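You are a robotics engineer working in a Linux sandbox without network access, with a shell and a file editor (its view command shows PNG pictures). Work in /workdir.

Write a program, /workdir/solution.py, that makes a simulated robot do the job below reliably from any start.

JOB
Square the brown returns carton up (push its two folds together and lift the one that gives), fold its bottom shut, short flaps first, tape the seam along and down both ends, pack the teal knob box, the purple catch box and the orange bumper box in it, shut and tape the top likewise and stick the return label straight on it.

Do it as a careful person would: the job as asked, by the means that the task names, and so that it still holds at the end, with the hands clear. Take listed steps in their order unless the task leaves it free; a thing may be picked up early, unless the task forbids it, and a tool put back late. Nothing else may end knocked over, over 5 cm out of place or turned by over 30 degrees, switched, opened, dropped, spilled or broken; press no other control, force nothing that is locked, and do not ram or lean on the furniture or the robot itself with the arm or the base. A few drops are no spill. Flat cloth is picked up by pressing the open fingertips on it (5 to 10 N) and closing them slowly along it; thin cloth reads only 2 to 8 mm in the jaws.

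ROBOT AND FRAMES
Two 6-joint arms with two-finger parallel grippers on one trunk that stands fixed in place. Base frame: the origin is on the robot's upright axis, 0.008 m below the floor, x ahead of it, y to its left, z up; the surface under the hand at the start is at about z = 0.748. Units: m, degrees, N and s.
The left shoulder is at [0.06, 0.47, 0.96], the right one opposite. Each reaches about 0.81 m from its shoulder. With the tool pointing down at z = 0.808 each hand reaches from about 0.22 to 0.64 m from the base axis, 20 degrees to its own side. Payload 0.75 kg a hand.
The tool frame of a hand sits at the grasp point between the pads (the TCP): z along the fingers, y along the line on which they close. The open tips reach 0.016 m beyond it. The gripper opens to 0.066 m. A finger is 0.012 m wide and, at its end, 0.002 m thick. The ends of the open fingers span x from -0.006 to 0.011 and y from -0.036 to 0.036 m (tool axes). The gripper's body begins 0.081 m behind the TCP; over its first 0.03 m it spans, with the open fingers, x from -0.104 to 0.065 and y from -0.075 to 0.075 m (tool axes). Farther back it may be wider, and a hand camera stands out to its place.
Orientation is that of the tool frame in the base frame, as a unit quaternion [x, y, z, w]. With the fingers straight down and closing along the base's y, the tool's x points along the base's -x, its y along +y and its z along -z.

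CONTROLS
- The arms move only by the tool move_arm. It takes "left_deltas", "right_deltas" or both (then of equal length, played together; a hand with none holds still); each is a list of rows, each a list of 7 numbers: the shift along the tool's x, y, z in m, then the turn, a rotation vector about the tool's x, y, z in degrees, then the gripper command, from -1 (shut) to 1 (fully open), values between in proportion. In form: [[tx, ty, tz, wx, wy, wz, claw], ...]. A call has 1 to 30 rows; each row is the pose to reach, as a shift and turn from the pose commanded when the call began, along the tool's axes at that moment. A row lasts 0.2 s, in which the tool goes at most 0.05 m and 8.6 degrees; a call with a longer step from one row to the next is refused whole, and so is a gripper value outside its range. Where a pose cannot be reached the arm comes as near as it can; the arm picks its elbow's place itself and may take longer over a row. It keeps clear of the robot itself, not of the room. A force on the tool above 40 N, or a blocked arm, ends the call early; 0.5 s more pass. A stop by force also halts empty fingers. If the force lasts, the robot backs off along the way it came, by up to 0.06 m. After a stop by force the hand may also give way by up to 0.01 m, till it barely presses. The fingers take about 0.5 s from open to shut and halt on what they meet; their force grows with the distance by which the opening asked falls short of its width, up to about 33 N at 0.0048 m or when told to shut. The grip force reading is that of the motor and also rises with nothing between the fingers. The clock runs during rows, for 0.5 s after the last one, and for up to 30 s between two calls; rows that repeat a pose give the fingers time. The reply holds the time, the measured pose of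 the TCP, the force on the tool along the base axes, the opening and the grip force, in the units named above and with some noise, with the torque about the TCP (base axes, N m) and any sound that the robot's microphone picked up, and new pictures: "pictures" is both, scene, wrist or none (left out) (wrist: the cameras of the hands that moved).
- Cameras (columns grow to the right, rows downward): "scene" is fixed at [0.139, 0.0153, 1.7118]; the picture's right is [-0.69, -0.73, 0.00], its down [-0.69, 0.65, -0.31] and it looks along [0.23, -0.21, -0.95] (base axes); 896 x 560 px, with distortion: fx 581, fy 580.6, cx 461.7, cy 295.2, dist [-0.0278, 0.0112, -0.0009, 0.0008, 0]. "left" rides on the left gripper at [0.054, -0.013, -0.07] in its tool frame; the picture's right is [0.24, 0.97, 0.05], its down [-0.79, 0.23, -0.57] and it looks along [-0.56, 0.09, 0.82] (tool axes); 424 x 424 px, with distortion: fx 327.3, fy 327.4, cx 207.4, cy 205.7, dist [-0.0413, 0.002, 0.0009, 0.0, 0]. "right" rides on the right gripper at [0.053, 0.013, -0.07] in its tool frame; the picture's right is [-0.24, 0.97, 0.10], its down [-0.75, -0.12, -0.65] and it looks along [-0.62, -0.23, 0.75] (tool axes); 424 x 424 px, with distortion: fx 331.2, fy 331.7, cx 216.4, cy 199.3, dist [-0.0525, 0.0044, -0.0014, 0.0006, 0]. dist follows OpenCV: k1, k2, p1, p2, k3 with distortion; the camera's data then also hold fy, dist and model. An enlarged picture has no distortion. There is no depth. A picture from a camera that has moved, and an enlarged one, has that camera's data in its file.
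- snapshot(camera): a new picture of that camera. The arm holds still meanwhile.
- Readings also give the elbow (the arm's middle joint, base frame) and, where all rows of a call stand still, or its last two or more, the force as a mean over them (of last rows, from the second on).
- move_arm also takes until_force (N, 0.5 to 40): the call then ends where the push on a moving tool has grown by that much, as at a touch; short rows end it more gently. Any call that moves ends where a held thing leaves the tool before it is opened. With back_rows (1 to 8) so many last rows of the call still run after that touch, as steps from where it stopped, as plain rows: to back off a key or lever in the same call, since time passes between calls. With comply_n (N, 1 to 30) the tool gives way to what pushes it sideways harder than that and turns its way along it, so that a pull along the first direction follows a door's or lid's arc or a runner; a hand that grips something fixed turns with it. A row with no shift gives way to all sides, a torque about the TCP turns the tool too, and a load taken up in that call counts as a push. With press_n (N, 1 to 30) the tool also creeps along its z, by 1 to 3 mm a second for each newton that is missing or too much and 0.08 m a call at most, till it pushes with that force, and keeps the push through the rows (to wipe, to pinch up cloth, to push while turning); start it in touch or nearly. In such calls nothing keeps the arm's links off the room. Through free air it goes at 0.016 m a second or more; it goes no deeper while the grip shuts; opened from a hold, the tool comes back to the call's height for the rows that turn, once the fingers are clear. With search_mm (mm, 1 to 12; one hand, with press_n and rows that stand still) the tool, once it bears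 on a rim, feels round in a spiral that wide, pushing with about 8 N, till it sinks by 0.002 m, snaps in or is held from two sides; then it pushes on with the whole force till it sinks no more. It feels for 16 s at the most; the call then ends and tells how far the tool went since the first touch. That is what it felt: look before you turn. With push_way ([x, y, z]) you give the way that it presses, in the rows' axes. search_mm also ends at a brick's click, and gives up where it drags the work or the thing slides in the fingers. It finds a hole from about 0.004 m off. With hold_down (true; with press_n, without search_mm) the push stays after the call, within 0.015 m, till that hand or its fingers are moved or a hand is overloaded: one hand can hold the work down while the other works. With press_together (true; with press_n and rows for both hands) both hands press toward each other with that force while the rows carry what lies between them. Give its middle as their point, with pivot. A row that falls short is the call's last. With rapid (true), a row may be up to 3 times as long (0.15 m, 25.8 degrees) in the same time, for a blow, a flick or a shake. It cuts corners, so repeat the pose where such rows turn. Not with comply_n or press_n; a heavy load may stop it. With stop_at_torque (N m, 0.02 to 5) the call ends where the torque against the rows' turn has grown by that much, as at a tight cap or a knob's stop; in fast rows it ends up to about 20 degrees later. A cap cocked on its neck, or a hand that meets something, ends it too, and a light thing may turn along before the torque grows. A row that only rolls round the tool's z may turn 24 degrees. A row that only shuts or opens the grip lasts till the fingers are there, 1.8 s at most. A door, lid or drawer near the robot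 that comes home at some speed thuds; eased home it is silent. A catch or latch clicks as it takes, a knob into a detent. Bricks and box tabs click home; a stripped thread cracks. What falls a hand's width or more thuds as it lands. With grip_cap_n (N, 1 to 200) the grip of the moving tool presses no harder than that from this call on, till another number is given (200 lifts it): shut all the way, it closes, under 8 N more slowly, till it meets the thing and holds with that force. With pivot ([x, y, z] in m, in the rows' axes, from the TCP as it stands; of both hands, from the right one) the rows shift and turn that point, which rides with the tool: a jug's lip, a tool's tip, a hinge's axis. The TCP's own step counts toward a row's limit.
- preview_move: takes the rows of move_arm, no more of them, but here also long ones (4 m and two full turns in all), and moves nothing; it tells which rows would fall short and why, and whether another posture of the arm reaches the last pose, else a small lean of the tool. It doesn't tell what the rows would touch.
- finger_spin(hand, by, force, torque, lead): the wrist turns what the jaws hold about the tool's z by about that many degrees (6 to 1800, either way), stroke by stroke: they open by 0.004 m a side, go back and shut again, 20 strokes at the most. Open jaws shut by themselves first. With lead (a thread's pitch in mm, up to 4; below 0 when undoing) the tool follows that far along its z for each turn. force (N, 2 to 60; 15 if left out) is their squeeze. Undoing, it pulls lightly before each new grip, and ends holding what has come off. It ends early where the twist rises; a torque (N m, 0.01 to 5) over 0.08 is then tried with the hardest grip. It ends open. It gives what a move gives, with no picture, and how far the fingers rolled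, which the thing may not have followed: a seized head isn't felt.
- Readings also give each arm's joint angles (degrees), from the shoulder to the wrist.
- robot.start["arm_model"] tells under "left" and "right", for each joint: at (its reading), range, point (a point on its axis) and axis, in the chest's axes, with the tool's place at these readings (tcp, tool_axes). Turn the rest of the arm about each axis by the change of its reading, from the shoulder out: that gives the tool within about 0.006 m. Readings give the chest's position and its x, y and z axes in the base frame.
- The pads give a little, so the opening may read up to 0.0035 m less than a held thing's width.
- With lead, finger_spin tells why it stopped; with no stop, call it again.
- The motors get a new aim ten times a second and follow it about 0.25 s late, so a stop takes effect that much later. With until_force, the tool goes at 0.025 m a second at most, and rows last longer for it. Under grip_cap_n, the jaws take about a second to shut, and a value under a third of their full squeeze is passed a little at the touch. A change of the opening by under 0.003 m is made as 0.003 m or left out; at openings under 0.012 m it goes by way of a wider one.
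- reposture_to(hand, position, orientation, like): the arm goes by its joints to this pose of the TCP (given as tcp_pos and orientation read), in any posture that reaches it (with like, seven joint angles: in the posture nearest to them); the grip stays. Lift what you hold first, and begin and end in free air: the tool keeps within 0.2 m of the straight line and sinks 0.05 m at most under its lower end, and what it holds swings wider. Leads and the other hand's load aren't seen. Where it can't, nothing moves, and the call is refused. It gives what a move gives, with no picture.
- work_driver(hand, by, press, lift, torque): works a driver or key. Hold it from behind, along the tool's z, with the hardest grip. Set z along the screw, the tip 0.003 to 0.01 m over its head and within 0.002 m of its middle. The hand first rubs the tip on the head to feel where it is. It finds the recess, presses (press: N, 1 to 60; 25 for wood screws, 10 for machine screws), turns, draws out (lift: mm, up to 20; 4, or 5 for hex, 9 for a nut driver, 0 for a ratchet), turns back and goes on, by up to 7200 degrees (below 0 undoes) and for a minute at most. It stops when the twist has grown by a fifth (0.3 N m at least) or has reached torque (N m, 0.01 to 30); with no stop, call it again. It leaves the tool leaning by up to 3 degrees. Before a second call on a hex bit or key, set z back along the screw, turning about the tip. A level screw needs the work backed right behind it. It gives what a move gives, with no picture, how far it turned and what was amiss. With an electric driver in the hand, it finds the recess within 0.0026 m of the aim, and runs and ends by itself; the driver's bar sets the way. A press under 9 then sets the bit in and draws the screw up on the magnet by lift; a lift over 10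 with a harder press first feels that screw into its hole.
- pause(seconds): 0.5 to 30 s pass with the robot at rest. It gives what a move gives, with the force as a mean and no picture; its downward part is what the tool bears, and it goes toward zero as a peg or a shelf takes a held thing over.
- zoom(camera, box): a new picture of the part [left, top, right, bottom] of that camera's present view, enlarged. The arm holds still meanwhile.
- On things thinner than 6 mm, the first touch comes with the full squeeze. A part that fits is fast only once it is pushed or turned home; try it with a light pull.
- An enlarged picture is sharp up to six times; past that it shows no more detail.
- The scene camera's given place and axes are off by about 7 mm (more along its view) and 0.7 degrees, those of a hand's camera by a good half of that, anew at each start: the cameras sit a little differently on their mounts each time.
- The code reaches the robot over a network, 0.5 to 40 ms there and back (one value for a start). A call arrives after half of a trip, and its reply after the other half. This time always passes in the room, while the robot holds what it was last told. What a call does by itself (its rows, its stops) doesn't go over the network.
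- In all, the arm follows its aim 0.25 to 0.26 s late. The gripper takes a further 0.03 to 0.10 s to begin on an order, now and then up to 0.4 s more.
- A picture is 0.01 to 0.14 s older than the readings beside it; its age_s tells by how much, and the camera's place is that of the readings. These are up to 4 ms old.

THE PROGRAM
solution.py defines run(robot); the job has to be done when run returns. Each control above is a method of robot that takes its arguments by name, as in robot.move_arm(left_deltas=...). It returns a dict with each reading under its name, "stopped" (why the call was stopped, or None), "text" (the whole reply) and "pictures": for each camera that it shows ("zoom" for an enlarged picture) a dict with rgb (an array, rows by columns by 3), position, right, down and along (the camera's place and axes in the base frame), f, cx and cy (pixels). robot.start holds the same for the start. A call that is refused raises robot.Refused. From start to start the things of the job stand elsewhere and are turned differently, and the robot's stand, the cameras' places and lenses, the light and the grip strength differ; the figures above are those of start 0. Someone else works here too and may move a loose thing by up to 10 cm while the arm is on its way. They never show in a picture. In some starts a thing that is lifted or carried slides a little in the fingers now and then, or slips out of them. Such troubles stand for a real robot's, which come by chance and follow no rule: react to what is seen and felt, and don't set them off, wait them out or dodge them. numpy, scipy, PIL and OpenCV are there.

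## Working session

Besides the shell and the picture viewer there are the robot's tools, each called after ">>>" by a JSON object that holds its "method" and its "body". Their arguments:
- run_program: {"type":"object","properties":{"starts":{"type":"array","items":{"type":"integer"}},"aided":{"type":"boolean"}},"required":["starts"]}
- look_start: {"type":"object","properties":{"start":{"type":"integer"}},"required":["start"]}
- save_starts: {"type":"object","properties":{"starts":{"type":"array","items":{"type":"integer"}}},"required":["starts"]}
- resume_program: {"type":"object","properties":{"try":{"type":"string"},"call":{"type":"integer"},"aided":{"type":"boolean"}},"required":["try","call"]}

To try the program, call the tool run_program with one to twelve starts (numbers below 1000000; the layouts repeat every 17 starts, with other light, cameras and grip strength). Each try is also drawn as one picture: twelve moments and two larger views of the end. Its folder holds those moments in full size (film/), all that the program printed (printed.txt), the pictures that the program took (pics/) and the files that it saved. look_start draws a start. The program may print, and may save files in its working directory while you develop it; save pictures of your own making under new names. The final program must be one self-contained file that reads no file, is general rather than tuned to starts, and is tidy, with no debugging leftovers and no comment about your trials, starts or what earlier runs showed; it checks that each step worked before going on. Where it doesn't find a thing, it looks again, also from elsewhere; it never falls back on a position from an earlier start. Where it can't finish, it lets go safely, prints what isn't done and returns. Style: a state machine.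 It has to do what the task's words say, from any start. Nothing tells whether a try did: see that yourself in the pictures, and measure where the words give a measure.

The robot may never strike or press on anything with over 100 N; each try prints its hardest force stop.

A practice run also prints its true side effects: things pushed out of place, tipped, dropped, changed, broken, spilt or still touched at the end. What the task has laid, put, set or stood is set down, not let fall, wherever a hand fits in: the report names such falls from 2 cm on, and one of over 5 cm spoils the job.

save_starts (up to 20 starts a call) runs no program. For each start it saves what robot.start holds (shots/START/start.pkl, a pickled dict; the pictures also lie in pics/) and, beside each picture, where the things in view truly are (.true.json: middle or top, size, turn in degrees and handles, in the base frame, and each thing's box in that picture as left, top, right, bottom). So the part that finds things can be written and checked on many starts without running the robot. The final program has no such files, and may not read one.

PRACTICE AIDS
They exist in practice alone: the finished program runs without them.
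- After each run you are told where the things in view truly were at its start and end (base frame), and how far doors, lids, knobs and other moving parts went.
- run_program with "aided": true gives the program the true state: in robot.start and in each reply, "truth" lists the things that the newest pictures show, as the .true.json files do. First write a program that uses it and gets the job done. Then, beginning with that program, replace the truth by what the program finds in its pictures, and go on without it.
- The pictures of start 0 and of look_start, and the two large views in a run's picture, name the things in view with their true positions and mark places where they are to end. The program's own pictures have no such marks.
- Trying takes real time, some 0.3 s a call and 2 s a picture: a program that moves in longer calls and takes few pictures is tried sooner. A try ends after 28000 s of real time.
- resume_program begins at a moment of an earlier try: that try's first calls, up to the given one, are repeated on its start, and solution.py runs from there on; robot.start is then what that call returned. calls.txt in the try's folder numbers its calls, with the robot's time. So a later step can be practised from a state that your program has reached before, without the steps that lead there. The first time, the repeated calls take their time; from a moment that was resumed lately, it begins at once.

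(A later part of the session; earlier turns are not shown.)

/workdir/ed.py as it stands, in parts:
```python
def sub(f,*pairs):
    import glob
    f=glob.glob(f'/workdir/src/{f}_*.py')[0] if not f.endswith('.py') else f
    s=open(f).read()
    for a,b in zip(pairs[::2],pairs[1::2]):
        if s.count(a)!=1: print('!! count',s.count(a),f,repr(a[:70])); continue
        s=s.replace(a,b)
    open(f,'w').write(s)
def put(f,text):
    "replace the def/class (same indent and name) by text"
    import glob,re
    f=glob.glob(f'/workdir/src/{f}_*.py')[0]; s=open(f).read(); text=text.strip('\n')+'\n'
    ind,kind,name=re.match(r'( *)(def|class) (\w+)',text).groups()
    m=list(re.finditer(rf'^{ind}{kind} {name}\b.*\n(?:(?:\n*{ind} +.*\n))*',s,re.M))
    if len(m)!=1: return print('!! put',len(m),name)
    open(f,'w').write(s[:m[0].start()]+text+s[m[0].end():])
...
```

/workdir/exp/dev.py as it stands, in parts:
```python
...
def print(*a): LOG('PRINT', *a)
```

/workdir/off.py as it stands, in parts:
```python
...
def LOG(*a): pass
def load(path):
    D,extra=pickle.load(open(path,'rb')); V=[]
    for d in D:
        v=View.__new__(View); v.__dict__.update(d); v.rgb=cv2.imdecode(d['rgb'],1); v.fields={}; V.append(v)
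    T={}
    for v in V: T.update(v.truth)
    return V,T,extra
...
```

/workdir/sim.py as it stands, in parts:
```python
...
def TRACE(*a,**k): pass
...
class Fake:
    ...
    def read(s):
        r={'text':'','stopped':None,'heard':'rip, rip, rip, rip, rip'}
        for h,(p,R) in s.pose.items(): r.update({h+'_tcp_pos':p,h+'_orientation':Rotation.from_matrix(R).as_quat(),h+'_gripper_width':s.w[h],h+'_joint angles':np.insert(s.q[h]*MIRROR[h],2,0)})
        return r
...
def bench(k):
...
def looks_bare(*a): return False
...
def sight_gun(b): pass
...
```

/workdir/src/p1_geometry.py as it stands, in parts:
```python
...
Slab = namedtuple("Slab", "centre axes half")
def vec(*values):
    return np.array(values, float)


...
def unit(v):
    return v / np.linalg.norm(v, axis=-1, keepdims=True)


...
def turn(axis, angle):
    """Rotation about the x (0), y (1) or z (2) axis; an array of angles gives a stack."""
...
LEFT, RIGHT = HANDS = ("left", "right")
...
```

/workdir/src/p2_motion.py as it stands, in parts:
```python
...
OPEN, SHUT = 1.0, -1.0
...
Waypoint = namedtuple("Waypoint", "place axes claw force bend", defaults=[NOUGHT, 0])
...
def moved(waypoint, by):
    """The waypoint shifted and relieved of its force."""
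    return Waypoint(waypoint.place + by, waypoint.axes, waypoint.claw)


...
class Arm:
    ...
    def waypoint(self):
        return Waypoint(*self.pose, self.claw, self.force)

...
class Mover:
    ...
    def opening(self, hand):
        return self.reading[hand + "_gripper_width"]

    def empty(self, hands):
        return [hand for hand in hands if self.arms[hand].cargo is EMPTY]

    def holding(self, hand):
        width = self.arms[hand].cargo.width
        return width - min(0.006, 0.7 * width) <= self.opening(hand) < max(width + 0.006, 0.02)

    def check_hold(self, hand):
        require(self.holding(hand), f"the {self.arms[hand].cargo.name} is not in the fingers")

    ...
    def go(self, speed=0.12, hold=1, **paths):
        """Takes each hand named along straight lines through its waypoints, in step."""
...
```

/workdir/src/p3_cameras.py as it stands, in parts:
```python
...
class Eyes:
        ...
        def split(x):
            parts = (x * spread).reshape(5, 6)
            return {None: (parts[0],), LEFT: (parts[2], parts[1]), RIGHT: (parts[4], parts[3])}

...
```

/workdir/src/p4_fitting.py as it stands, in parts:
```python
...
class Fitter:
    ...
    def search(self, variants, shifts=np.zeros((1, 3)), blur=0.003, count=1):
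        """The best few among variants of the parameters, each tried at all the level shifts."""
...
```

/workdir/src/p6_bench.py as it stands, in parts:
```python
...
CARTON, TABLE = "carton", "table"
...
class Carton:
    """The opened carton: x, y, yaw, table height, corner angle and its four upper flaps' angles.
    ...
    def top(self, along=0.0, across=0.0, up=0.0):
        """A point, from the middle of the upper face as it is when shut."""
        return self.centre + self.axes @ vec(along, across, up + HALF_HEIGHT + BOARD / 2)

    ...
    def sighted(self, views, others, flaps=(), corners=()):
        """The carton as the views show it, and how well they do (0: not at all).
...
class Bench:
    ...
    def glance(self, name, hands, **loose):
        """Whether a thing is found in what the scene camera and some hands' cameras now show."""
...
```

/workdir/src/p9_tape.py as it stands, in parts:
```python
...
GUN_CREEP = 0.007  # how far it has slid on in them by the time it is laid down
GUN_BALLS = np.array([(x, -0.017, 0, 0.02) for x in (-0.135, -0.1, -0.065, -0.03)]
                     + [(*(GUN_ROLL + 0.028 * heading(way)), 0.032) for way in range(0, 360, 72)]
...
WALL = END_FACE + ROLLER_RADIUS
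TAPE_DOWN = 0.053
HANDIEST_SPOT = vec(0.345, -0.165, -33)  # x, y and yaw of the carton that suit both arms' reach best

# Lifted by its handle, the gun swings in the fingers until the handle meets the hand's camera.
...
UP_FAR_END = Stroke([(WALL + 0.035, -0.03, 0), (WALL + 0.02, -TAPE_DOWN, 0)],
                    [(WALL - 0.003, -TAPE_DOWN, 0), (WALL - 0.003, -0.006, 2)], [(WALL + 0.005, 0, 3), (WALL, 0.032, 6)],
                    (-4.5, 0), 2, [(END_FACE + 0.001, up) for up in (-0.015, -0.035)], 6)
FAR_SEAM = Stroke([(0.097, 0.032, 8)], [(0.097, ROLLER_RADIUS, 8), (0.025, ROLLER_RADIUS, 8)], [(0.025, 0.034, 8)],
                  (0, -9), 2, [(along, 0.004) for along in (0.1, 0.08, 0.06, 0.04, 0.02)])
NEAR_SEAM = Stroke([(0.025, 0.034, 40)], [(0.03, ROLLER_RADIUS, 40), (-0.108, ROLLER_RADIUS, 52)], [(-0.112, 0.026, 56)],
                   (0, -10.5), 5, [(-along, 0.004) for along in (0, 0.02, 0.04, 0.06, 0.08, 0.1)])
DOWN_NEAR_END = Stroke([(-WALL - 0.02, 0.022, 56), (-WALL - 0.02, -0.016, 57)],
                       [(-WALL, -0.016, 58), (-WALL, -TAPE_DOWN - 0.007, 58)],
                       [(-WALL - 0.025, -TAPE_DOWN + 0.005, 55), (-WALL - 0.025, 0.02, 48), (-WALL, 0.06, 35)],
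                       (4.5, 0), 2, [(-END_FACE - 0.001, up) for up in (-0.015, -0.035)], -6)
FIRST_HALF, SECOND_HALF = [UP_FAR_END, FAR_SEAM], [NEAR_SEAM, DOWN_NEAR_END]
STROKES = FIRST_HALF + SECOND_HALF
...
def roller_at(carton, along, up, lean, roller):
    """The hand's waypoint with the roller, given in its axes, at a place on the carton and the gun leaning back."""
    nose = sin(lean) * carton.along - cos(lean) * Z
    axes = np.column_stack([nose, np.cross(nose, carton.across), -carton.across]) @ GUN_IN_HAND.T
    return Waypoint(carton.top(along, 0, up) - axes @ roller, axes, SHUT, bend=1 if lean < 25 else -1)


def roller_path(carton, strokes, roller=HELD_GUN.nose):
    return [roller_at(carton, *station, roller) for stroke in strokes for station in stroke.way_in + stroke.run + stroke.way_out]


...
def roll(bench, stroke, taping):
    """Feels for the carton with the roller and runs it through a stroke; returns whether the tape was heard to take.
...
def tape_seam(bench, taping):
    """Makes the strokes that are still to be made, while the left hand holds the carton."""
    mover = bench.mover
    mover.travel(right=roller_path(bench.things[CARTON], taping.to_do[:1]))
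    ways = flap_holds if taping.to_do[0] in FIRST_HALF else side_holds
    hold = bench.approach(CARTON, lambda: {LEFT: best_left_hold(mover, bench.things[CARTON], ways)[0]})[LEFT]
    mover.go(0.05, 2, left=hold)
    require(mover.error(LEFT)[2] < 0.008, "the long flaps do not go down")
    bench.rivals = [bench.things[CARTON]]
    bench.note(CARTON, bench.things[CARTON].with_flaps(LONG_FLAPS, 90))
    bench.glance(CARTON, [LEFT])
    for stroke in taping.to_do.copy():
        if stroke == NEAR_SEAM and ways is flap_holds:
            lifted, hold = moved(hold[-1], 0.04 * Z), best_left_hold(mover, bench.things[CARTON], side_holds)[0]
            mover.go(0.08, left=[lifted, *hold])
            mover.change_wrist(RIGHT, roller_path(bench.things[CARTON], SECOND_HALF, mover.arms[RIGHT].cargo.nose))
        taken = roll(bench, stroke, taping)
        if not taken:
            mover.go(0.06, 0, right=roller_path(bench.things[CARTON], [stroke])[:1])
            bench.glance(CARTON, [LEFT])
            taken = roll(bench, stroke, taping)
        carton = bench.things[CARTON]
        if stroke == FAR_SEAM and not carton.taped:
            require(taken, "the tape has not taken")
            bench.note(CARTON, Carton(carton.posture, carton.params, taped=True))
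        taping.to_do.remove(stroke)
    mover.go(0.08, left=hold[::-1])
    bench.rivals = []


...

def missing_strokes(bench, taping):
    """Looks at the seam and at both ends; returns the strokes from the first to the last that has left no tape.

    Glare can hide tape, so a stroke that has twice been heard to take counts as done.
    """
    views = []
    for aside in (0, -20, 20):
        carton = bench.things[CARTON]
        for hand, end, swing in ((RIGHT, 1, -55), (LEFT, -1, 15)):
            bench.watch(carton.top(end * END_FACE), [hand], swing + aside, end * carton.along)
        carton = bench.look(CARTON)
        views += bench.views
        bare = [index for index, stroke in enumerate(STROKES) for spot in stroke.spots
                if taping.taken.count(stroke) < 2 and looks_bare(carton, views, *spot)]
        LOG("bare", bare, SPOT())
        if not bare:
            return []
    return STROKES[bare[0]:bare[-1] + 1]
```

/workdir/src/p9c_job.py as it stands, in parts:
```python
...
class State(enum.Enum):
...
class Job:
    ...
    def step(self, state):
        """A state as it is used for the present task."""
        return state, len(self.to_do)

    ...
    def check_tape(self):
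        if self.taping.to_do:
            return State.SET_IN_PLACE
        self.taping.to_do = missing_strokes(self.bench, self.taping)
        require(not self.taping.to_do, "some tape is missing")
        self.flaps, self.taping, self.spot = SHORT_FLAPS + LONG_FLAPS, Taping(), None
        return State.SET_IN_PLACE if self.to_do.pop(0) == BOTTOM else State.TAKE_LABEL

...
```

```bash
cd /workdir; cat > /tmp/a.py <<'E'
import re,glob,collections
R=collections.defaultdict(list)
for d in sorted(glob.glob('runs/09[023]*')):
    B=[]
    for l in open(d+'/log.txt'):
        if ' gun (' in l: B=[]
        elif m:=re.search(r'bear \(\S+ (\S+)\)',l): B.append(round(float(m[1])*1000))
        elif (m:=re.search(r'(\[[^]]*\]) ROL \[(.*?)\] d \[(.*?)\] lean(\S+) .* w(\S+) g(\d+)',l)) and B:
            r=list(map(int,m[2].split(','))); R['FW' if r[0]>115 else 'NW' if r[0]<-80 else 'fs' if r[0]>60 else 'ns']+=B; B=[]
for k,v in R.items(): print(k,sorted(v)[:6],sorted(v)[-6:])
E
python3 /tmp/a.py
cat > _e.py <<'E'
from ed import *
put('p9','''def roll(bench, stroke, taping, attempt):
    """Feels for the carton with the roller and runs it through a stroke; returns whether the tape was heard to take.

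    A weak grip needs more twist. A stroke that has missed before is made harder, and then a little to either side.
    """
    mover, carton, arm = bench.mover, bench.things[CARTON], bench.mover.arms[RIGHT]
    misses = taping.missed.count(stroke)
    harder = min(np.interp(mover.squeeze(RIGHT), (21, 27), (1.1, 0)) + 0.7 * min(misses, 2), 1.7) * bool(stroke.twist)
    twist = turn(2, stroke.twist * (1 + harder))
    sideways = (0, 0, 0.011, -0.011)[misses % 4]
    force = stroke.force[0] * carton.along + stroke.force[1] * Z
    mover.sounds.clear()
    sight_gun(bench)
    way_in, run, way_out = ([roller_at(carton, *station, arm.cargo.nose + sideways * arm.cargo.upside) for station in part]
                            for part in stroke[:3])
    if stroke == FAR_SEAM:  # the roller may have run over the edge
        way_in[0], run[0] = (moved(start, -0.014 * attempt * carton.along) for start in (way_in[0], run[0]))
    mover.go(0.06, right=way_in)
    off = -mover.error(RIGHT) * Z * bool(stroke.twist)
    mover.go(0.06, 0, right=[moved(run[0], off)])

    def bear_on(waypoints, speed):
        mover.go(speed, right=[Waypoint(waypoint.place + off, waypoint.axes @ twist, SHUT, force) for waypoint in waypoints])

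    for _ in range(8):
        bear_on(run[:1], 0.04)
        error, to_roller = mover.error(RIGHT), run[0].axes @ arm.cargo.nose
        above = (error + off) @ (to_roller / to_roller[2] if stroke.twist else Z)
        LOG("  bear", vec((error + off) @ carton.across, above))
        if not -0.012 < above < 0.021:  # the roller has missed its place, or pushed the carton away
            mover.go(0.06, 0, right=way_in[-1:] + way_out)
            return False
        miss = (-0.7 * above if stroke.twist else error[2] + 0.003) * Z - 0.6 * (error + off) @ carton.across * carton.across
        off += miss
        if np.linalg.norm(miss) < 0.003 or off @ unit(force) > 0.027:
            break
    TRACE(mover, bench, True, carton.top())
    bear_on(run, 0.015)
    TRACE(mover, bench, True, carton.top())
    mover.go(0.06, 0, right=way_out)
    arm.cargo = arm.cargo._replace(nose=arm.cargo.nose + TWIST_CREEP * harder * unit(arm.cargo.nose))
    LOG("rips", mover.sounds.count("rip"))
    taken = mover.sounds.count("rip") >= stroke.rips
    (taping.taken if taken else taping.missed).append(stroke)
    return taken


def make_stroke(bench, stroke, taping):
    """Tries a stroke until the tape is heard to take or has twice failed to; returns whether it has taken."""
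    misses = len(taping.missed)
    for attempt in range(3):
        bench.mover.go(0.06, 2, right=roller_path(bench.things[CARTON], [stroke], bench.mover.arms[RIGHT].cargo.nose)[:1])
        bench.mover.check_hold(RIGHT)
        if attempt:
            bench.glance(CARTON, [LEFT])
        taken = roll(bench, stroke, taping, attempt)
        if taken or len(taping.missed) == misses + 2:
            break
    return taken
''')
sub('p9','''        taken = roll(bench, stroke, taping)
        if not taken:
            mover.go(0.06, 0, right=roller_path(bench.things[CARTON], [stroke])[:1])
            bench.glance(CARTON, [LEFT])
            taken = roll(bench, stroke, taping)
        carton = bench.things[CARTON]
''','''        taken, carton = make_stroke(bench, stroke, taping), bench.things[CARTON]
''',
'''GUN_BALLS = ''','''TWIST_CREEP = 0.004  # how much farther it slides in a stroke with twice the twist
GUN_BALLS = ''',
'''for up in (-0.015, -0.035)], 6)''','''for up in END_SPOTS], 6)''',
'''for up in (-0.015, -0.035)], -6)''','''for up in END_SPOTS], -6)''',
'''TAPE_DOWN = 0.053
''','''TAPE_DOWN = 0.053
END_SPOTS = (-0.011, -0.029, -0.047)
''')
sub('p2','''    def empty(self, hands):''','''    def squeeze(self, hand):
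        return self.reading[hand + "_grasp_force"]

    def empty(self, hands):''',
'''        return width - min(0.006, 0.7 * width) <= self.opening(hand) < max(width + 0.006, 0.02)''',
'''        return width - min(0.006, 0.7 * width) <= self.opening(hand) < max(width + 0.008, 0.02)''')
E
./B DONE; sed -i "s/h+'_gripper_width':s.w\[h\],/h+'_gripper_width':s.w[h],h+'_grasp_force':21,/" sim.py
cat > /tmp/a.py <<'E'
exec(open('/workdir/off.py').read())
import re
def SPOT(a): S.append(int(a*100))
for d in sorted(glob.glob('runs/09[23]*')):
    o=[]
    for n,b in re.findall(r'\[(\d+) \d+\] bare \[(.*?)\]',open(d+'/log.txt').read()):
        V,T,ex=load(f'{d}/look_{int(n):03d}_carton.pkl'); c=Carton(ex['posture'],ex['thing'],True)
        c=c.sighted(V,[Slab(*s) for s in ex['others']])[0]; S=[]
        for s in (UP_FAR_END,DOWN_NEAR_END):
            for spot in s.spots: looks_bare(c,V,*spot)
        if min(S)<45: o.append(f"{n}{'*' if b else ''}:"+','.join(map(str,S)))
    if o: print(d[-3:],*o,flush=True)
E
python3 - < /tmp/a.py
```

```text
FW [-7, -5, -5, -5, -5, -4] [3, 3, 3, 3, 3, 5]
fs [-9, -8, -8, -8, -8, -8] [1, 1, 2, 2, 3, 3]
ns [-14, -12, -11, -9, -9, -9] [-3, -2, -2, 0, 1, 1]
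NW [-20, -20, -14, -14, -10, -9] [3, 3, 4, 4, 4, 6]
built
211 322:174,167,200,57,43,51
215 298:89,-100,-100,92,76,3
234 675*:147,139,134,25,19,21 680*:146,143,143,21,24,28
236 283*:88,91,87,96,1,6 288*:95,95,91,85,2,8 293*:94,92,87,90,2,4 346:93,92,87,90,75,42
239 651*:111,106,104,17,14,5 656*:112,107,104,22,13,6
241 274:119,112,102,64,30,20 606*:105,96,97,56,45,24 611*:111,94,101,60,55,25 616*:98,98,95,67,53,38
242 318*:86,80,76,57,1,4 323*:97,88,85,55,0,1 328*:98,90,86,66,4,8
246 343*:181,170,181,0,119,109 348*:171,173,175,6,110,112 353*:173,178,173,3,123,122 758*:5,3,159,48,52,62 763*:4,1,168,32,51,60 768*:5,0,167,47,42,73
301 309:115,119,114,76,36,7 748*:3,2,118,1,36,23 753*:4,4,112,2,38,23 758*:3,3,103,2,35,21 937:112,110,113,4,36,14
302 318*:-100,-100,-100,25,26,19 323*:-100,-100,-100,16,27,22 328:-100,-100,-100,80,86,74
304 272:135,128,119,95,40,46
306 697:41,44,66,47,41,56
307 299:173,169,177,89,78,1
309 285*:132,119,110,123,1,3 290*:133,120,113,122,2,2 295*:138,115,112,120,3,0
312 323*:104,94,85,75,4,7 328*:108,98,93,77,0,3 333*:111,100,88,82,6,3 398:108,103,90,85,83,3 730:97,90,91,69,61,7
314 658*:72,77,73,62,1,48 663*:72,71,74,67,3,39 668*:74,71,72,68,3,47
316 282*:103,97,96,27,21,19 287*:94,95,97,25,25,22
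```

```bash
cd /workdir; cat > _e.py <<'E'
from ed import *
sub('p9','''        if not -0.012 < above < 0.021:  # the roller has missed its place, or pushed the carton away
''','''        if not (-0.021 if stroke == NEAR_SEAM else -0.012) < above < 0.021:  # it has missed its place, or the carton has slid
''',
'''def missing_strokes(bench, taping):''','''def missing_strokes(bench, taping, patches):''',
'''    Glare can hide tape, so a stroke that has twice been heard to take counts as done.
''','''    Glare can hide tape, so a stroke that has twice been heard to take counts as done.
    After two patches, an end that is taped most of the way down will do.
''',
'''        bare = [index for index, stroke in enumerate(STROKES) for spot in stroke.spots
                if taping.taken.count(stroke) < 2 and looks_bare(carton, views, *spot)]
''','''        bare = [index for index, stroke in enumerate(STROKES) if taping.taken.count(stroke) < 2 for along, up in stroke.spots
                if (patches < 2 or up > END_SPOTS[-1]) and looks_bare(carton, views, along, up)]
''')
sub('p9c','''missing_strokes(self.bench, self.taping)''','''missing_strokes(self.bench, self.taping, self.setbacks[self.step(State.CHECK_TAPE)])''')
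E
./B DONE; cat src/p7_carton.py
```

```text
built
# ---------------------------------------------------------------- opening the carton

SHEET = Slab(HALF_WIDTH * X, np.eye(3), vec(HALF_WIDTH + HALF_LENGTH, HALF_HEIGHT + FLAP, 0.015))
LEFT_OF_SHEET = Slab(-HALF_LENGTH * X, np.eye(3), vec(0.046, HALF_HEIGHT + FLAP, 0.045))
FLAT_CORNER = 2
# Corner angles with the force between the folds; then with the push on the upper fold, along and down.
SQUEEZE = [(2, 3), (2, 19), (6, 20), (18, 17), (30, 13), (45, 9), (60, 7), (72, 6), (80, 6)]
OVERFOLD = [(82, 6, 17), (95, 4, 16), (105, 2.5, 12), (115, 2, 9), (125, 2, 7), (136, 2.5, 6)]
EASE_OFF = [(120, 2, 2), (105, 1.5, 1), (90, 0, 0), (78, 0, 0)]


def folds(params, corner):
    """The lying carton's low left fold and its right one, at a corner angle."""
    origin, axes = pose_of(params)
    low = origin + axes @ vec(-HALF_LENGTH, 0, BOARD)
    return low, low + 2 * axes @ vec(HALF_LENGTH + HALF_WIDTH * cos(corner), 0, HALF_WIDTH * sin(corner))


def slid(params, by):
    return np.r_[params[:2] + by[:2], params[2:]]


def squeeze_path(hand, params, start, offset, swing, pitch):
    """Down beside a fold, then against it and along with it as the carton opens from a corner angle."""
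    along, across = heading(params[2]), heading(params[2] + 90)
    reach = np.linalg.norm((folds(params, start)[1] - SHOULDER[RIGHT])[:2])
    most = min(MOST_LAG * JOINT_STIFFNESS[0] / reach ** 2, np.interp(start, *zip(*SQUEEZE[2:])))
    path = []
    for corner, force in SQUEEZE:
        corner = max(corner, start)
        low, high = folds(params, corner)
        push = min(force, most) * unit(high - low)
        if hand == LEFT:
            place = low + offset * across - (0.006 + BOARD * sin(corner)) * along - 0.0025 * Z
            path.append(Waypoint(place, aim(params[2] + swing, pitch, -90), SHUT, 0.35 * push * (1, 1, 0) - min(1.5 * force, 7) * Z))
        else:
            axes = aim(params[2] + 180 + swing, np.interp(corner, (10, 80), (pitch, 74)))
            path.append(Waypoint(high + offset * across + 0.003 * axes[:, 0], axes, -0.4, -push))
    beside = moved(path[0], 0.006 * along if hand == RIGHT else 0.003 * Z - 0.001 * along)
    return [moved(beside, 0.1 * Z), moved(beside, 0.03 * Z), beside] + path


def best_squeeze(mover, params, corner, ignore=()):
    """Paths for both hands with the flat carton at a place, and how easy they are."""
    styles = {LEFT: itertools.product((0, -0.02, 0.02), (0, 15), (52, 57, 62, 45)),
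              RIGHT: itertools.product((0, -0.02, 0.02), (0,), (62, 70, 78))}
    paths, eases = {}, {}
    for hand in HANDS:
        paths[hand], eases[hand] = easiest(
            (squeeze_path(hand, params, corner, *style) for style in styles[hand]),
            lambda path: mover.ease(hand, path[2::3], (FLAT, CARTON, TABLE, *ignore)))
    return paths, min(eases.values())


def opening_room(mover, params):
    """The space on the table that must be free of boxes for the carton to be opened at a place."""
    (paths, ease), (free_paths, free_ease) = (best_squeeze(mover, params, FLAT_CORNER, ignore) for ignore in ((), BOXES))
    hand = (paths if ease >= min(free_ease, 0.4) else free_paths)[LEFT][3]
    origin, axes = pose_of(params)
    balls = zip(*arm_balls(LEFT, inverse(LEFT, hand.place, hand.axes), SHUT))
    return ([placed(slab, origin, axes) for slab in (SHEET, LEFT_OF_SHEET)]
            + [Slab(centre, axes, np.full(3, radius)) for centre, radius in balls if centre[2] - radius < origin[2] + 0.05])


def place_to_open(bench):
    """The flat carton's parameters at the nearest place where both hands get at its folds."""
    params = bench.things[FLAT].params

    def at(slab, by):
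        return [placed(slab, *pose_of(slid(params, by)))]

    def slide_ease(by):
        rooms = [bench.room(at(SHEET, share * by), FIXTURES) for share in (0, 0.5, 1)]
        free = params[0] + by[0] > bench.edge + 0.09 and min(rooms) >= min(rooms[0], 0.006)
        return 1 if free or not by.any() else -9

    def pinch_ease(by):
        tube, standing = (Carton(posture, np.r_[slid(params, by)[:4], 90, 0, 0, 0, 0]) for posture in (LYING, BOTTOM_UP))
        return easiest(PINCH_STYLES[::3], lambda style: bench.mover.ease(
            style[0], pinch_path(tube, standing, *style[1:])[:4], (FLAT, *BOXES)))[1] + 0.3

    shifts = [length * heading(way) for length in (0.015, 0.03, 0.05, 0.07, 0.1, 0.13) for way in range(270, -90, -20)]
    return slid(params, easiest(
        [NOUGHT] + shifts, slide_ease, lambda by: bench.room(at(LEFT_OF_SHEET, by), FIXTURES) / 0.01 - 0.7,
        lambda by: best_squeeze(bench.mover, slid(params, by), FLAT_CORNER, BOXES)[1],
        lambda by: bench.box_ease(opening_room(bench.mover, slid(params, by))), pinch_ease)[0])


def drag_flat(bench, goal):
    """The open right fingertips press on the flat carton and slide it."""
    flat = bench.things[FLAT]

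    def drag_path(pitch):
        origin, axes = flat.pose
        by = pose_of(goal)[0] - origin
        place = origin + axes @ vec(HALF_WIDTH, 0, FOLD_HEIGHT + BOARD)
        down = Waypoint(place, aim(bearing(RIGHT, place), pitch), OPEN, -8 * Z)
        return [moved(down, 0.1 * Z), moved(down, 0.005 * Z), down, down._replace(force=3 * unit(by) - 8 * Z),
                Waypoint(place + by, down.axes, OPEN, 3 * unit(by) - 8 * Z), moved(down, by), moved(down, by + 0.06 * Z)]

    bench.mover.go(0.06, **bench.approach(FLAT, lambda: {RIGHT: easiest(
        map(drag_path, (80, 90, 100, 65)), lambda path: bench.mover.ease(RIGHT, path, (FLAT, TABLE)))[0]}))
    flat.params = goal
    bench.note(FLAT)


def leave_folds(mover, paths):
    """Lets the carton down again and, if it is flat, holds it there while the left fingertips come out of its fold."""
    mover.go(0.03, **{hand: path[3:4] for hand, path in paths.items()})
    inward = unit(paths[RIGHT][3].force)
    if inward[2] > -0.05:
        press = moved(paths[RIGHT][3], 0.06 * inward + 0.004 * Z)._replace(force=-8 * Z)
        mover.go(0.05, right=[*(moved(paths[RIGHT][2], up * Z - 0.005 * inward) for up in (0, 0.02)), moved(press, 0.02 * Z), press])
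        mover.go(0.04, left=[moved(paths[LEFT][2], 0.01 * inward + up * Z) for up in (0, 0.02)])


def pop_open(bench, higher):
    """Pushes the two folds together and lifts the right one until the carton stands nearly square.

    The right fingertips must meet their fold at just its height, or by so much `higher`.
    """
    mover = bench.mover
    name = CARTON if CARTON in bench.things else FLAT

    def plan():
        params = bench.things[name].params
        return best_squeeze(mover, params, params[4] if name == CARTON else FLAT_CORNER)[0]

    def go(speed, part):
        mover.go(speed, **{hand: path[part] for hand, path in paths.items()})
        TRACE(mover, bench, True)

    paths = bench.approach(name, plan)
    bench.rivals = [Carton(LYING, np.r_[bench.things[name].params[:4], 88, 0, 0, 0, 0])]
    height = paths[RIGHT][3].place[2] + higher
    for _ in range(4):
        go(0.07, slice(1, 3))
        go(0.02, slice(3, 4))
        miss = mover.true_pose(RIGHT)[0][2] - height
        LOG("  miss", miss)
        if abs(miss) < 0.0008:
            break
        paths[RIGHT][2:5] = [waypoint._replace(place=waypoint.place - 0.8 * miss * Z) for waypoint in paths[RIGHT][2:5]]
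        go(0.04, slice(2, 3))
    inward = unit(paths[RIGHT][4].force)
    slack = (mover.error(RIGHT) @ inward) * inward
    paths[RIGHT][4:6] = [waypoint._replace(place=waypoint.place + slack) for waypoint in paths[RIGHT][4:6]]
    nearer = []
    for speed, part in ((0.04, slice(4, 5)), (0.006, slice(5, 6)), (0.03, slice(6, 8))):
        go(speed, part)
        nearer.append(mover.closing_in())
        LOG("  push", mover.push(RIGHT), nearer[-1])
        if mover.push(RIGHT) < 0.25 or nearer[-1] < nearer[0] - 0.005:
            leave_folds(mover, paths)
            raise Setback("the carton has not opened")
    bench.note(CARTON, bench.rivals.pop())
    go(0.05, slice(8, None))
    LOG("  push", mover.push(RIGHT))


def overfold(bench):
    """With the right fingers in the upper fold, bends the creases on so far that they spring back to square."""
    mover = bench.mover
    carton, start = bench.things[CARTON], mover.arms[RIGHT].waypoint

    def held(corner, push, down):
        by = folds(carton.params, corner)[1] - folds(carton.params, SQUEEZE[-1][0])[1]
        return Waypoint(start.place + by, start.axes, start.claw, -push * carton.along - down * Z)

    mover.go(right=[held(*OVERFOLD[0])])
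    mover.go(left=[moved(mover.arms[LEFT].waypoint, up * Z - back * carton.along)
                   for up, back in ((0.01, 0.004), (0.07, 0.03), (0.15, 0.14))])
    TRACE(mover, bench, True)
    for step in OVERFOLD[1:]:
        mover.go(0.05, right=[held(*step)])
        TRACE(mover, bench, step[0] in (105, 136))
    mover.wait(20)
    mover.go(0.05, right=[held(*step) for step in EASE_OFF])
    mover.shift(right=0.05 * Z + 0.02 * carton.along)
    bench.look(CARTON, step_back=True, corners=range(20, 110, 5))


# ---------------------------------------------------------------- carrying and turning it

SLIDE_FORCE, CLAMP_FORCE, CLAMP_OPENING = 6, 10, 0.056
WALL_STYLES = {LEFT: [(azimuth, pitch, sense) for pitch in (50, 30, 15) for azimuth in (-60, -85, -40) for sense in (1, -1)],
               RIGHT: [(azimuth, pitch, sense) for pitch in (35, 45, 25, 60) for azimuth in (90, 115) for sense in (1, -1)]}
PINCH_STYLES = [(hand, slant, sense, on_way) for hand, slants in ((RIGHT, (15, 25, 0, 40, 52)), (LEFT, (-55, -40)))
                for slant in slants for sense in (-1, 1) for on_way in (0.5, 1, 0)]
SWING_OUT = 0.035  # how far the foot of a carton that is stood up may hang out to its left side


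def pinch_path(carton, goal, slant, sense, on_way, side=LEFT_SIDE):
    """The way of a hand that takes the carton by a long flap, lifts it, swings it up if it lies, and sets it down."""
    hinge, axes = carton.hinge(side)
    fingers = carton.axes @ vec(-sin(slant), 0, -cos(slant))
    hand, dipped = (frame(fingers - dip * Z, sense * axes[:, 0]) for dip in (0, 0.3 * (carton.posture == LYING)))
    pinch = hinge + (FLAP - 0.022) * axes[:, 2] - hand @ PAD_MIDDLE
    stations = [(0, carton.centre[2] + 0.055, 0), (on_way / 2, goal.centre[2] + 0.03, 0.05)]
    stations += [(on_way, goal.centre[2] + 0.05, share) for share in (0.1, 0.3, 0.5, 0.7, 0.9)]
    stations += [(1, goal.centre[2] + up, share) for up, share in ((0.045, 0.92), (0.008, 0.95), (0, 1))]
    path = [Waypoint(pinch - back * dipped[:, 2] + up * Z, dipped, 0.2)
            for back, up in ((0.034 / cos(slant), 0.04), (0.034 / cos(slant), -0.004), (0, 0.002))]
    for way, height, share in stations:
        centre, yaw = carton.toward(goal, way, height)
        turned = turn(2, yaw - carton.yaw) @ to_matrix(share * (goal.posture - carton.posture) * carton.along)
        path.append(Waypoint(centre + turned @ (pinch - carton.centre), turned @ hand, SHUT))
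    return path + [moved(path[-1], 0.036 * Z)._replace(claw=0.2)]


def best_pinch(mover, carton, goal, ignore=()):
    sides = [LEFT_SIDE] if carton.posture == LYING else [side for side in LONG_FLAPS if carton.flaps[side] < UNFOLDED]
    (hand, path), ease = easiest(((hand, pinch_path(carton, goal, *style, side)) for hand, *style in PINCH_STYLES for side in sides),
                                 lambda way: mover.ease(*way, (FLAT, CARTON, *ignore)))
    return {hand: path}, ease


def standing_ease(bench, carton):
    """Rates a place for the carton by its distance from the table's edge, the robot and what must stay where it is."""
    back = carton.centre - abs(carton.axes[0]) @ carton.footprint(0).half * X
    return min((carton.centre[0] - bench.edge - 0.08) / 0.04, (back - SHOULDER_PLATE.centre - SHOULDER_PLATE.half)[0] / 0.02,
               bench.room([carton.footprint()], FIXTURES) / 0.02)


def nearest_stand(bench, near, posture, yaws, room, *eases):
    """The carton standing at a free place, as near to another (x, y, yaw) as the work there allows.

    For a place, `yaws` gives the ways to turn it, `room` the slabs that the work takes up and `eases` how easy it is.
    """
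    grid = itertools.product(np.arange(0.3, 0.56, 0.015), np.arange(-0.29, -0.05, 0.015))
    spots = [near] + [vec(x, y, yaw) for x, y in grid for yaw in yaws(vec(x, y, 0))]
    spots.sort(key=lambda spot: np.linalg.norm((spot - near) / (1, 1, 500)))
    stand, rating = easiest((Carton(posture, vec(*spot, bench.table, 90, 0, 0, 0, 0)) for spot in spots),
                            functools.partial(standing_ease, bench), lambda carton: bench.box_ease(room(carton)), *eases)
    LOG("spot", stand.params[:3], rating)
    require(rating > 0, "there is no good place for the carton")
    return stand


def next_stand(bench, goal):
    """The goal if one hand can carry the carton there, else a place on the way."""
    def ease(carton, stand):
        swung = stand.with_params(slid(stand.params, SWING_OUT * stand.across * (carton.posture == LYING)))
        return min(best_pinch(bench.mover, carton, stand, BOXES)[1], bench.room([swung.footprint()], FIXTURES) / 0.02)

    carton = bench.things[CARTON]
    LOG("pinch", ease(carton, goal))
    if ease(carton, goal) > (0.45 if carton.posture == LYING else 0.1):
        return goal
    return nearest_stand(bench, goal.params[:3], goal.posture, lambda _: (-50, -80), lambda stand: [stand.footprint()],
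                         functools.partial(ease, carton), lambda stand: ease(stand, goal) + 0.4)


def carry_by_flap(bench, goal):
    """Stands the open carton at a place with one hand; between two, the bare tube would fold up."""
    mover = bench.mover
    (hand, path), = bench.approach(CARTON, lambda: best_pinch(mover, bench.things[CARTON], goal)[0]).items()
    mover.go(0.07, **{hand: path[1:3]})
    mover.grip(hand, SHUT, grip_cap_n=200)
    bench.rivals = [goal.with_params(np.r_[goal.params[:5], bench.things[CARTON].flaps])]
    bench.lift(hand, Cargo(CARTON, BOARD, 0, NO_BALLS), 0.05)
    mover.go(0.1, **{hand: path[3:-1]})
    mover.check_hold(hand)
    mover.grip(hand, path[-1].claw)
    mover.arms[hand].cargo = EMPTY
    bench.note(CARTON, bench.rivals[0])
    mover.go(**{hand: path[-1:]})
    bench.look(CARTON, step_back=True)
    bench.rivals = []


def fingers_on(point, inward, wish, sense):
    """The pose of shut fingers on a face, leaning from `inward` toward the direction wished for.

    Their tips hold best with the whole edge on the face, so they lean about that edge.
    """
    edge = unit(np.cross(inward, wish))
    along = to_matrix(45 * edge) @ inward
    axes = frame(along, sense * np.cross(along, edge))
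    return point - axes @ PAD_MIDDLE, axes


def on_wall(side, centre, yaw, force, azimuth, pitch, sense):
    inward = -heading(yaw + 90 * side)
    depth = END_FACE if side in SHORT_FLAPS else HALF_WIDTH + BOARD
    return Waypoint(*fingers_on(centre - (depth + 0.002) * inward, inward, aim(azimuth, pitch)[:, 2], sense), SHUT, force * inward)


def in_and_out(path):
    """A path on which a hand bears on a wall, with the way up to the wall and away from it."""
    first, last = (moved(waypoint, -0.02 * unit(waypoint.force)) for waypoint in (path[0], path[-1]))
    return [moved(first, 0.07 * Z - 0.02 * unit(path[0].force)), first, moved(path[0], NOUGHT), *path,
            moved(path[-1], NOUGHT), moved(last, 0.01 * Z), moved(last, 0.06 * Z - 0.01 * unit(path[-1].force))]


def sliding_path(hand, style, carton, goal, walls):
    """The way of a hand that bears on its wall while the carton is slid over the table."""
    return in_and_out([on_wall(walls[hand], *carton.toward(goal, share, carton.centre[2]), SLIDE_FORCE, *style)
                       for share in (0, 0.5, 1)])


def turning_path(hand, style, carton):
    """The way of a hand that bears on an end wall while the carton is lifted, turned over and set down.

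    The shut right fingers are a pivot. The open left ones drive the roll; they hold only when about square to the wall.
    """
    foot = carton.params[[0, 1, 3]]
    stations = [(carton.centre[2] - foot[2], 0, 0, force) for force in (3, 7, CLAMP_FORCE)]
    stations += [(0.175, share, 0, CLAMP_FORCE) for share in np.linspace(0, 1, 9)]
    stations += [(HALF_HEIGHT + up, 1, dip, CLAMP_FORCE) for up, dip in ((0.047, 0), (0.004, 20))]
    path = []
    for height, share, dip, force in stations:
        if hand == RIGHT:
            path.append(on_wall(FAR_END, foot + height * Z, carton.yaw, force, *style))
        else:
            axes = aim(carton.yaw, dip, 180 * share - 90)
            point = foot + height * Z - (END_FACE + 0.002) * carton.along + CLAMP_OPENING / 2 * (Z + aim(carton.yaw, dip)[:, 0])
            path.append(Waypoint(point - axes @ PAD_MIDDLE, axes, claw_for(CLAMP_OPENING), force * carton.along))
    return in_and_out(path)


def best_pair(mover, way, *details, ignore=()):
    """Paths of a kind for both hands on opposite walls, and how easy they are."""
    paths, eases = {}, {}
    for hand in HANDS:
        styles = WALL_STYLES[hand][:1] if hand == LEFT and way is turning_path else WALL_STYLES[hand]
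        paths[hand], eases[hand] = easiest((way(hand, style, *details) for style in styles),
                                           lambda path: mover.ease(hand, path, (FLAT, CARTON, *ignore)))
    return paths, min(eases.values())


def best_slide(mover, carton, goal, ignore=()):
    """Paths for both hands on the end walls or, failing that, on the long ones; and how easy they are."""
    return easiest((best_pair(mover, sliding_path, carton, goal, dict(zip(HANDS, walls)), ignore=ignore)
                    for walls in ((NEAR_END, FAR_END), (LEFT_SIDE, RIGHT_SIDE))), lambda pair: pair[1] + 0.3)[0]


def next_stage(mover, carton, goal, ignore=()):
    """The goal if one slide takes the carton there, else a place on the way; and how easy the slides are."""
    return easiest((carton.part_way(goal, share) for share in (1, 0.7, 0.4, 0.2)),
                   lambda stage: 3 * best_slide(mover, carton, stage, ignore)[1],
                   lambda stage: 3 * best_slide(mover, stage, goal, ignore)[1])


def sliding_room(carton, goal):
    """The space on the table that the carton sweeps when it is slid."""
    return [carton.part_way(goal, share).footprint() for share in (0.5, 1)]


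def turning_room(carton):
    """The space on the table that the carton and the hands take up when it is turned over."""
    return [carton.footprint(), Slab(carton.top(-0.065), carton.axes, vec(END_FACE + 0.11, 0.035, 0.2))]


def turning_spot(bench, carton):
    """The carton at the nearest place to which both hands can slide it and where they can turn it over."""
    return nearest_stand(bench, carton.params[:3], BOTTOM_UP, lambda _: (-55, -67, -80),
                         lambda spot: sliding_room(carton, spot) + turning_room(spot),
                         lambda spot: best_pair(bench.mover, turning_path, spot, ignore=BOXES)[1],
                         lambda spot: next_stage(bench.mover, carton, spot, BOXES)[1] / 2.5)


def carry_between(bench, paths, checks):
    """Takes the carton between the hands to its last rival, making sure of the hold after some numbers of waypoints."""
    mover = bench.mover

    def go(speed, start, end=None):
        mover.go(speed, **{hand: path[start:end] for hand, path in paths.items()})

    go(0.08, 1, 2)
    go(0.04, 2, 4)
    for hand in HANDS:
        mover.arms[hand].cargo = Cargo(CARTON, mover.opening(hand), 0, NO_BALLS)
    for start, end in zip((4, *checks), checks):
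        if mover.closing_in() <= 0.02:
            go(0.07, start, end)
            TRACE(mover, bench, True)
    for hand in HANDS:
        mover.arms[hand].cargo = EMPTY
    require(mover.closing_in() <= 0.02, "the carton has slipped out of the hands")
    bench.note(CARTON, bench.rivals[-1])
    go(0.06, -3)
    bench.look(CARTON, step_back=True)
    bench.rivals = []


def slide(bench, goal):
    """Takes the carton between both hands and slides it to a place, or as far toward it as they reach."""
    stage, _ = next_stage(bench.mover, bench.things[CARTON], goal)
    paths = bench.approach(CARTON, lambda: best_slide(bench.mover, bench.things[CARTON], stage)[0])
    bench.rivals = [stage]
    carry_between(bench, paths, (5, 6))


def turn_over(bench):
    """Takes the carton between both hands and sets it down the other way up."""
    paths = bench.approach(CARTON, lambda: best_pair(bench.mover, turning_path, bench.things[CARTON])[0])
    place = bench.things[CARTON].params[:4]
    bench.rivals = [Carton(LYING, np.r_[place, [90] * 5], taped=True), Carton(UPRIGHT, np.r_[place, 90, 0, 0, 0, 0])]
    carry_between(bench, paths, (6, 7, 11, 15, 17))


# ---------------------------------------------------------------- folding its flaps

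UNFOLDED, HALF_FOLDED, FOLDED = 10, 38, 83  # least angles at which a flap rests once it is bent, folded and creased
LEVEL = 88  # a short flap that rests higher may jam the first long one
CREASED = {FAR_END: FOLDED, NEAR_END: 68}  # what is enough, as the near flap can be held down


def fold_path(carton, side, tilt, roll):
    """The shut fingertips press on a flap's edge, draw it inward along its arc and let it rise again.

    Fingers that must be tilted outward to reach the edge are set upright on the way.
    """
    hinge, axes = carton.hinge(side)
    out, start = axes[:, 0], min(carton.flaps[side], 60)

    def on_edge(angle):
        hand = aim(azimuth_of(out), 90 - np.interp(angle, (0, 50), (tilt, min(tilt, 0))), roll)
        tip = hinge + axes @ turn(1, -angle) @ vec(BOARD / 2, 0, FLAP) + np.interp(angle, (35, 80), (0, 0.003)) * out
        force = -np.interp(angle, (20, 60), (11, 4.2)) * Z - np.interp(angle - start, (0, 10, 35), (0, 2.5, 0)) * out
        return Waypoint(tip - hand @ PAD_MIDDLE, hand, SHUT, force)

    path = [on_edge(angle) for angle in np.linspace(start, 98 if side in SHORT_FLAPS else 95, 10)]
    return [moved(path[0], 0.025 * Z), moved(path[0], 0.005 * Z), *path,
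            *(moved(on_edge(angle), up * Z) for angle, up in ((70, 0), (50, 0.002), (45, 0.035)))]


def crease_path(carton, side, lean):
    """The open fingers go down astride an end wall, along its flap's arc, and pinch the flap against it."""
    hinge, axes = carton.hinge(side)
    out = axes[:, 0]
    hand = frame(0.27 * out + lean * carton.across - Z, -carton.along)
    middle = hinge - 0.014 * out + 0.025 * carton.across
    return [Waypoint(middle + height * Z + outward * out, hand, claw) for height, outward, claw in
            ((0.1, 0.016, OPEN), (0.046, 0.016, OPEN), (0.026, 0.005, OPEN), (0.005, 0.001, OPEN), (-0.02, 0, OPEN),
             (-0.03, 0, 0.4), (-0.038, 0.003, 0.1))]


def holding_path(carton):
    """The left fingertips hold the near flap down, beside the way of the first long one."""
    down = Waypoint(carton.top(-0.078, 0.03, -0.009), aim(carton.yaw - 6, 35), SHUT, -2 * Z)
    return [moved(down, 0.06 * Z - 0.05 * carton.along), moved(down, 0.025 * Z), down]


def best_fold(mover, carton, side):
    paths = (fold_path(carton, side, tilt, roll) for tilt in (0, -6, 6, -12, 10, 14, 18, 22) for roll in (180, 0))
    return easiest(paths, lambda path: mover.ease(RIGHT, path[::2], (FLAT, CARTON)) + 0.15)


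def fold_flap(bench, side):
    mover = bench.mover
    helpers = [LEFT] * bool(side == LONG_FLAPS[0] and bench.things[CARTON].flaps[NEAR_END] < LEVEL)
    holds = bench.approach(CARTON, lambda: {RIGHT: best_fold(mover, bench.things[CARTON], side)[0],
                                            **dict.fromkeys(helpers, holding_path(bench.things[CARTON]))})
    path = holds.pop(RIGHT)
    if helpers:
        mover.go(0.05, left=holds[LEFT])
    mover.go(0.05, 2, right=path[:2])
    LOG("  hover", mover.error(RIGHT), path[0].axes[2, 2])
    path = mover.corrected(RIGHT, path)
    mover.go(0.05, 2, right=path[1:3])
    TRACE(mover, bench, True, bench.things[CARTON].top())
    require(mover.error(RIGHT)[2] > -0.007 or bench.things[CARTON].flaps[side] > 5, "the fingers have missed a flap's edge")
    for part in (path[3:6], path[6:12], path[12:]):
        mover.go(0.05, 2, right=part)
        TRACE(mover, bench, True, bench.things[CARTON].top())
    bench.note(CARTON, bench.things[CARTON].with_flaps([side], 48))
    if helpers:
        mover.go(0.08, left=holds[LEFT][::-1])
    require(bench.look(CARTON, step_back=True, flaps=[side]).flaps[side] >= HALF_FOLDED, "a flap has sprung back")


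def crease_flap(bench, side):
    """Creases a folded short flap; returns the angle at which it then rests."""
    mover = bench.mover
    path = bench.approach(CARTON, lambda: {RIGHT: easiest(
        (crease_path(bench.things[CARTON], side, lean) for lean in (0.2, 0.35)),
        lambda path: mover.ease(RIGHT, path, [CARTON]))[0]})[RIGHT]
    mover.go(0.05, 0, right=path)
    with contextlib.suppress(Setback):  # the robot takes the flap's giving way for a lost hold
        mover.grip(RIGHT, -0.35, 4)
    mover.wait(1.5)
    TRACE(mover, bench, True, path[0].place)
    mover.grip(RIGHT, path[-2].claw, 1)
    mover.go(0.05, right=path[-2::-1])
    bench.note(CARTON, bench.things[CARTON].with_flaps([side], 92))
    return bench.look(CARTON, step_back=True, flaps=[side]).flaps[side]
```

```bash
cd /workdir; W=170 ./F 315 28 180 | grep -v "!!" | head -70
```

```text
28 calib (88 26 97 59 80 37 63 79 20 78 64 54 70 52 148 184 92) .361 (-.000 -.001 .011 -.115 .129 -.379) [array([ .392 -.21   .835 -2.712 -2.943 -.962]) array([-.357
28 find flat carton (.320 -.148 -80 .748 1.000) .477 | [.319 -.143 .752] -79
28 find tape gun (.386 -.496 31 .748 1.000) .476 | [.388 -.492 .779] 31
28 find return label (.564 .098 -10 .748 1.000) .561 | [.561 .104 .825] -99
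28 find leaflet (.551 -.198 -9 .748 1.000) .48
28 find teal knob box (.268 .034 31 .748 1.010) .732 | [.265 .038 .768] 31
28 find purple catch box (.443 .143 73 .748 1.011) .731 | [.44 .148 .767] -107
28 find orange bumper box (.313 .180 62 .748 1.010) .743 | [.31 .184 .765] -117
28 edge .196
28 == MAKE_ROOM
28 drag (-.030 -.005)
28 shift teal knob box (.075 .030 0 0 0) .729 ['left']
31 find teal knob box (.267 .034 31 .748 1.010) .689 | [.265 .038 .768] 31
38 T [1,3,-2] [0,-1,0] | LW=2 [.319 -.143 .752] y-79 t0
44 find flat carton (.320 -.148 -80 .748 1.000) .39 | [.319 -.143 .752] -79
45 == OPEN_UP
49 find flat carton (.300 -.152 -81 .748 1.000) .344 | [.299 -.148 .752] -80
51 T [1,0,-1] [0,1,-1] | LW=2 [.299 -.148 .752] y-80 t0
53 T [1,1,1] [-3,4,-2] | LW=2 [.299 -.145 .752] y-81 t0
53   miss -.00198
55 T [3,-4,4] [-5,-1,-3] | LW=2 [.299 -.146 .752] y-81 t0
57 T [1,-1,2] [1,0,-1] | LW=2 [.299 -.146 .752] y-81 t0
59 T [1,0,1] [-4,3,-2] | LW=2 [.299 -.145 .752] y-81 t0
59   miss -.000457
61 T [1,0,1] [-12,2,-1] | LW=2 [.298 -.143 .752] y-82 t0
61   push .978 .00442
63 T [2,-1,1] [-12,2,0] | LW=6 [.298 -.143 .752] y-82 t0
63   push .993 .00452
65 T [2,0,1] [-3,-3,0] | LW=2 [.3 -.139 .772] y-80 t11
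65   push 1.18 -.00261
68 FAIL pop_open<open_up ('the carton has not opened')
69 T | LW=2 [.298 -.141 .755] y-82 t2
69 == RECOVER
81 carton (.300 -.145 -83 .748 3 0 0 0 0) .328 | LW=2 [.299 -.141 .752] y-82 t0
81 find flat carton (.300 -.145 -83 .748 1.000) .486 | [.299 -.141 .752] -82
81 == MAKE_ROOM
81 drag (0 -.015)
85 find flat carton (.300 -.145 -83 .748 1.000) .399 | [.299 -.141 .752] -82
86 == OPEN_UP
90 find flat carton (.302 -.157 -83 .748 1.000) .348 | [.3 -.153 .752] -82
92 T [-1,2,-1] [-1,1,-1] | LW=2 [.3 -.153 .752] y-82 t0
94 T [0,2,1] [-4,4,-2] | LW=2 [.3 -.15 .752] y-82 t0
94   miss -.000536
96 T [0,2,1] [-13,5,-1] | LW=2 [.3 -.145 .752] y-83 t0
96   push .891 .00377
98 T [0,1,1] [-14,4,-1] | LW=2 [.299 -.145 .754] y-84 t2
98   push .901 .00383
100 T [0,0,1] [-3,-1,1] | LW=7 [.301 -.143 .768] y-83 t9
100   push 1.05 -.00153
103 FAIL pop_open<open_up ('the carton has not opened')
104 T | LW=2 [.302 -.145 .755] y-83 t2
104 == RECOVER
116 carton (.303 -.149 -84 .748 3 0 0 0 0) .325 | LW=2 [.302 -.145 .752] y-83 t0
116 find flat carton (.303 -.149 -84 .748 1.000) .472 | [.302 -.145 .752] -83
116 == MAKE_ROOM
116 drag (-.010 -.011)
120 find flat carton (.303 -.150 -84 .748 1.000) .416 | [.302 -.145 .752] -83
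121 == OPEN_UP
125 find flat carton (.296 -.157 -84 .748 1.000) .333 | [.294 -.153 .752] -83
127 T [-1,3,-2] [-4,1,-1] | LW=2 [.294 -.153 .752] y-83 t0
129 T [-1,4,1] [-5,5,0] | LW=2 [.294 -.149 .752] y-84 t0
129   miss -.000952
131 T [1,3,-1] [-3,0,-1] | LW=2 [.294 -.149 .752] y-84 t0
133 T [0,3,-2] [1,-1,0] | LW=2 [.294 -.149 .752] y-84 t0
135 T [0,4,1] [-4,6,0] | LW=2 [.294 -.147 .752] y-84 t0
135   miss -.000205
137 T [1,4,1] [-9,5,3] | LW=3 [.292 -.143 .752] y-85 t0
137   push 1.16 .00222
138 FAIL go<go<pop_open<open_up ('the move was stopped: stopped in row 9 (left hand): the force on the tool passed its limit at 40 N (the readings are from after th
139 T | LW=6 [.29 -.144 .752] y-86 t0
```

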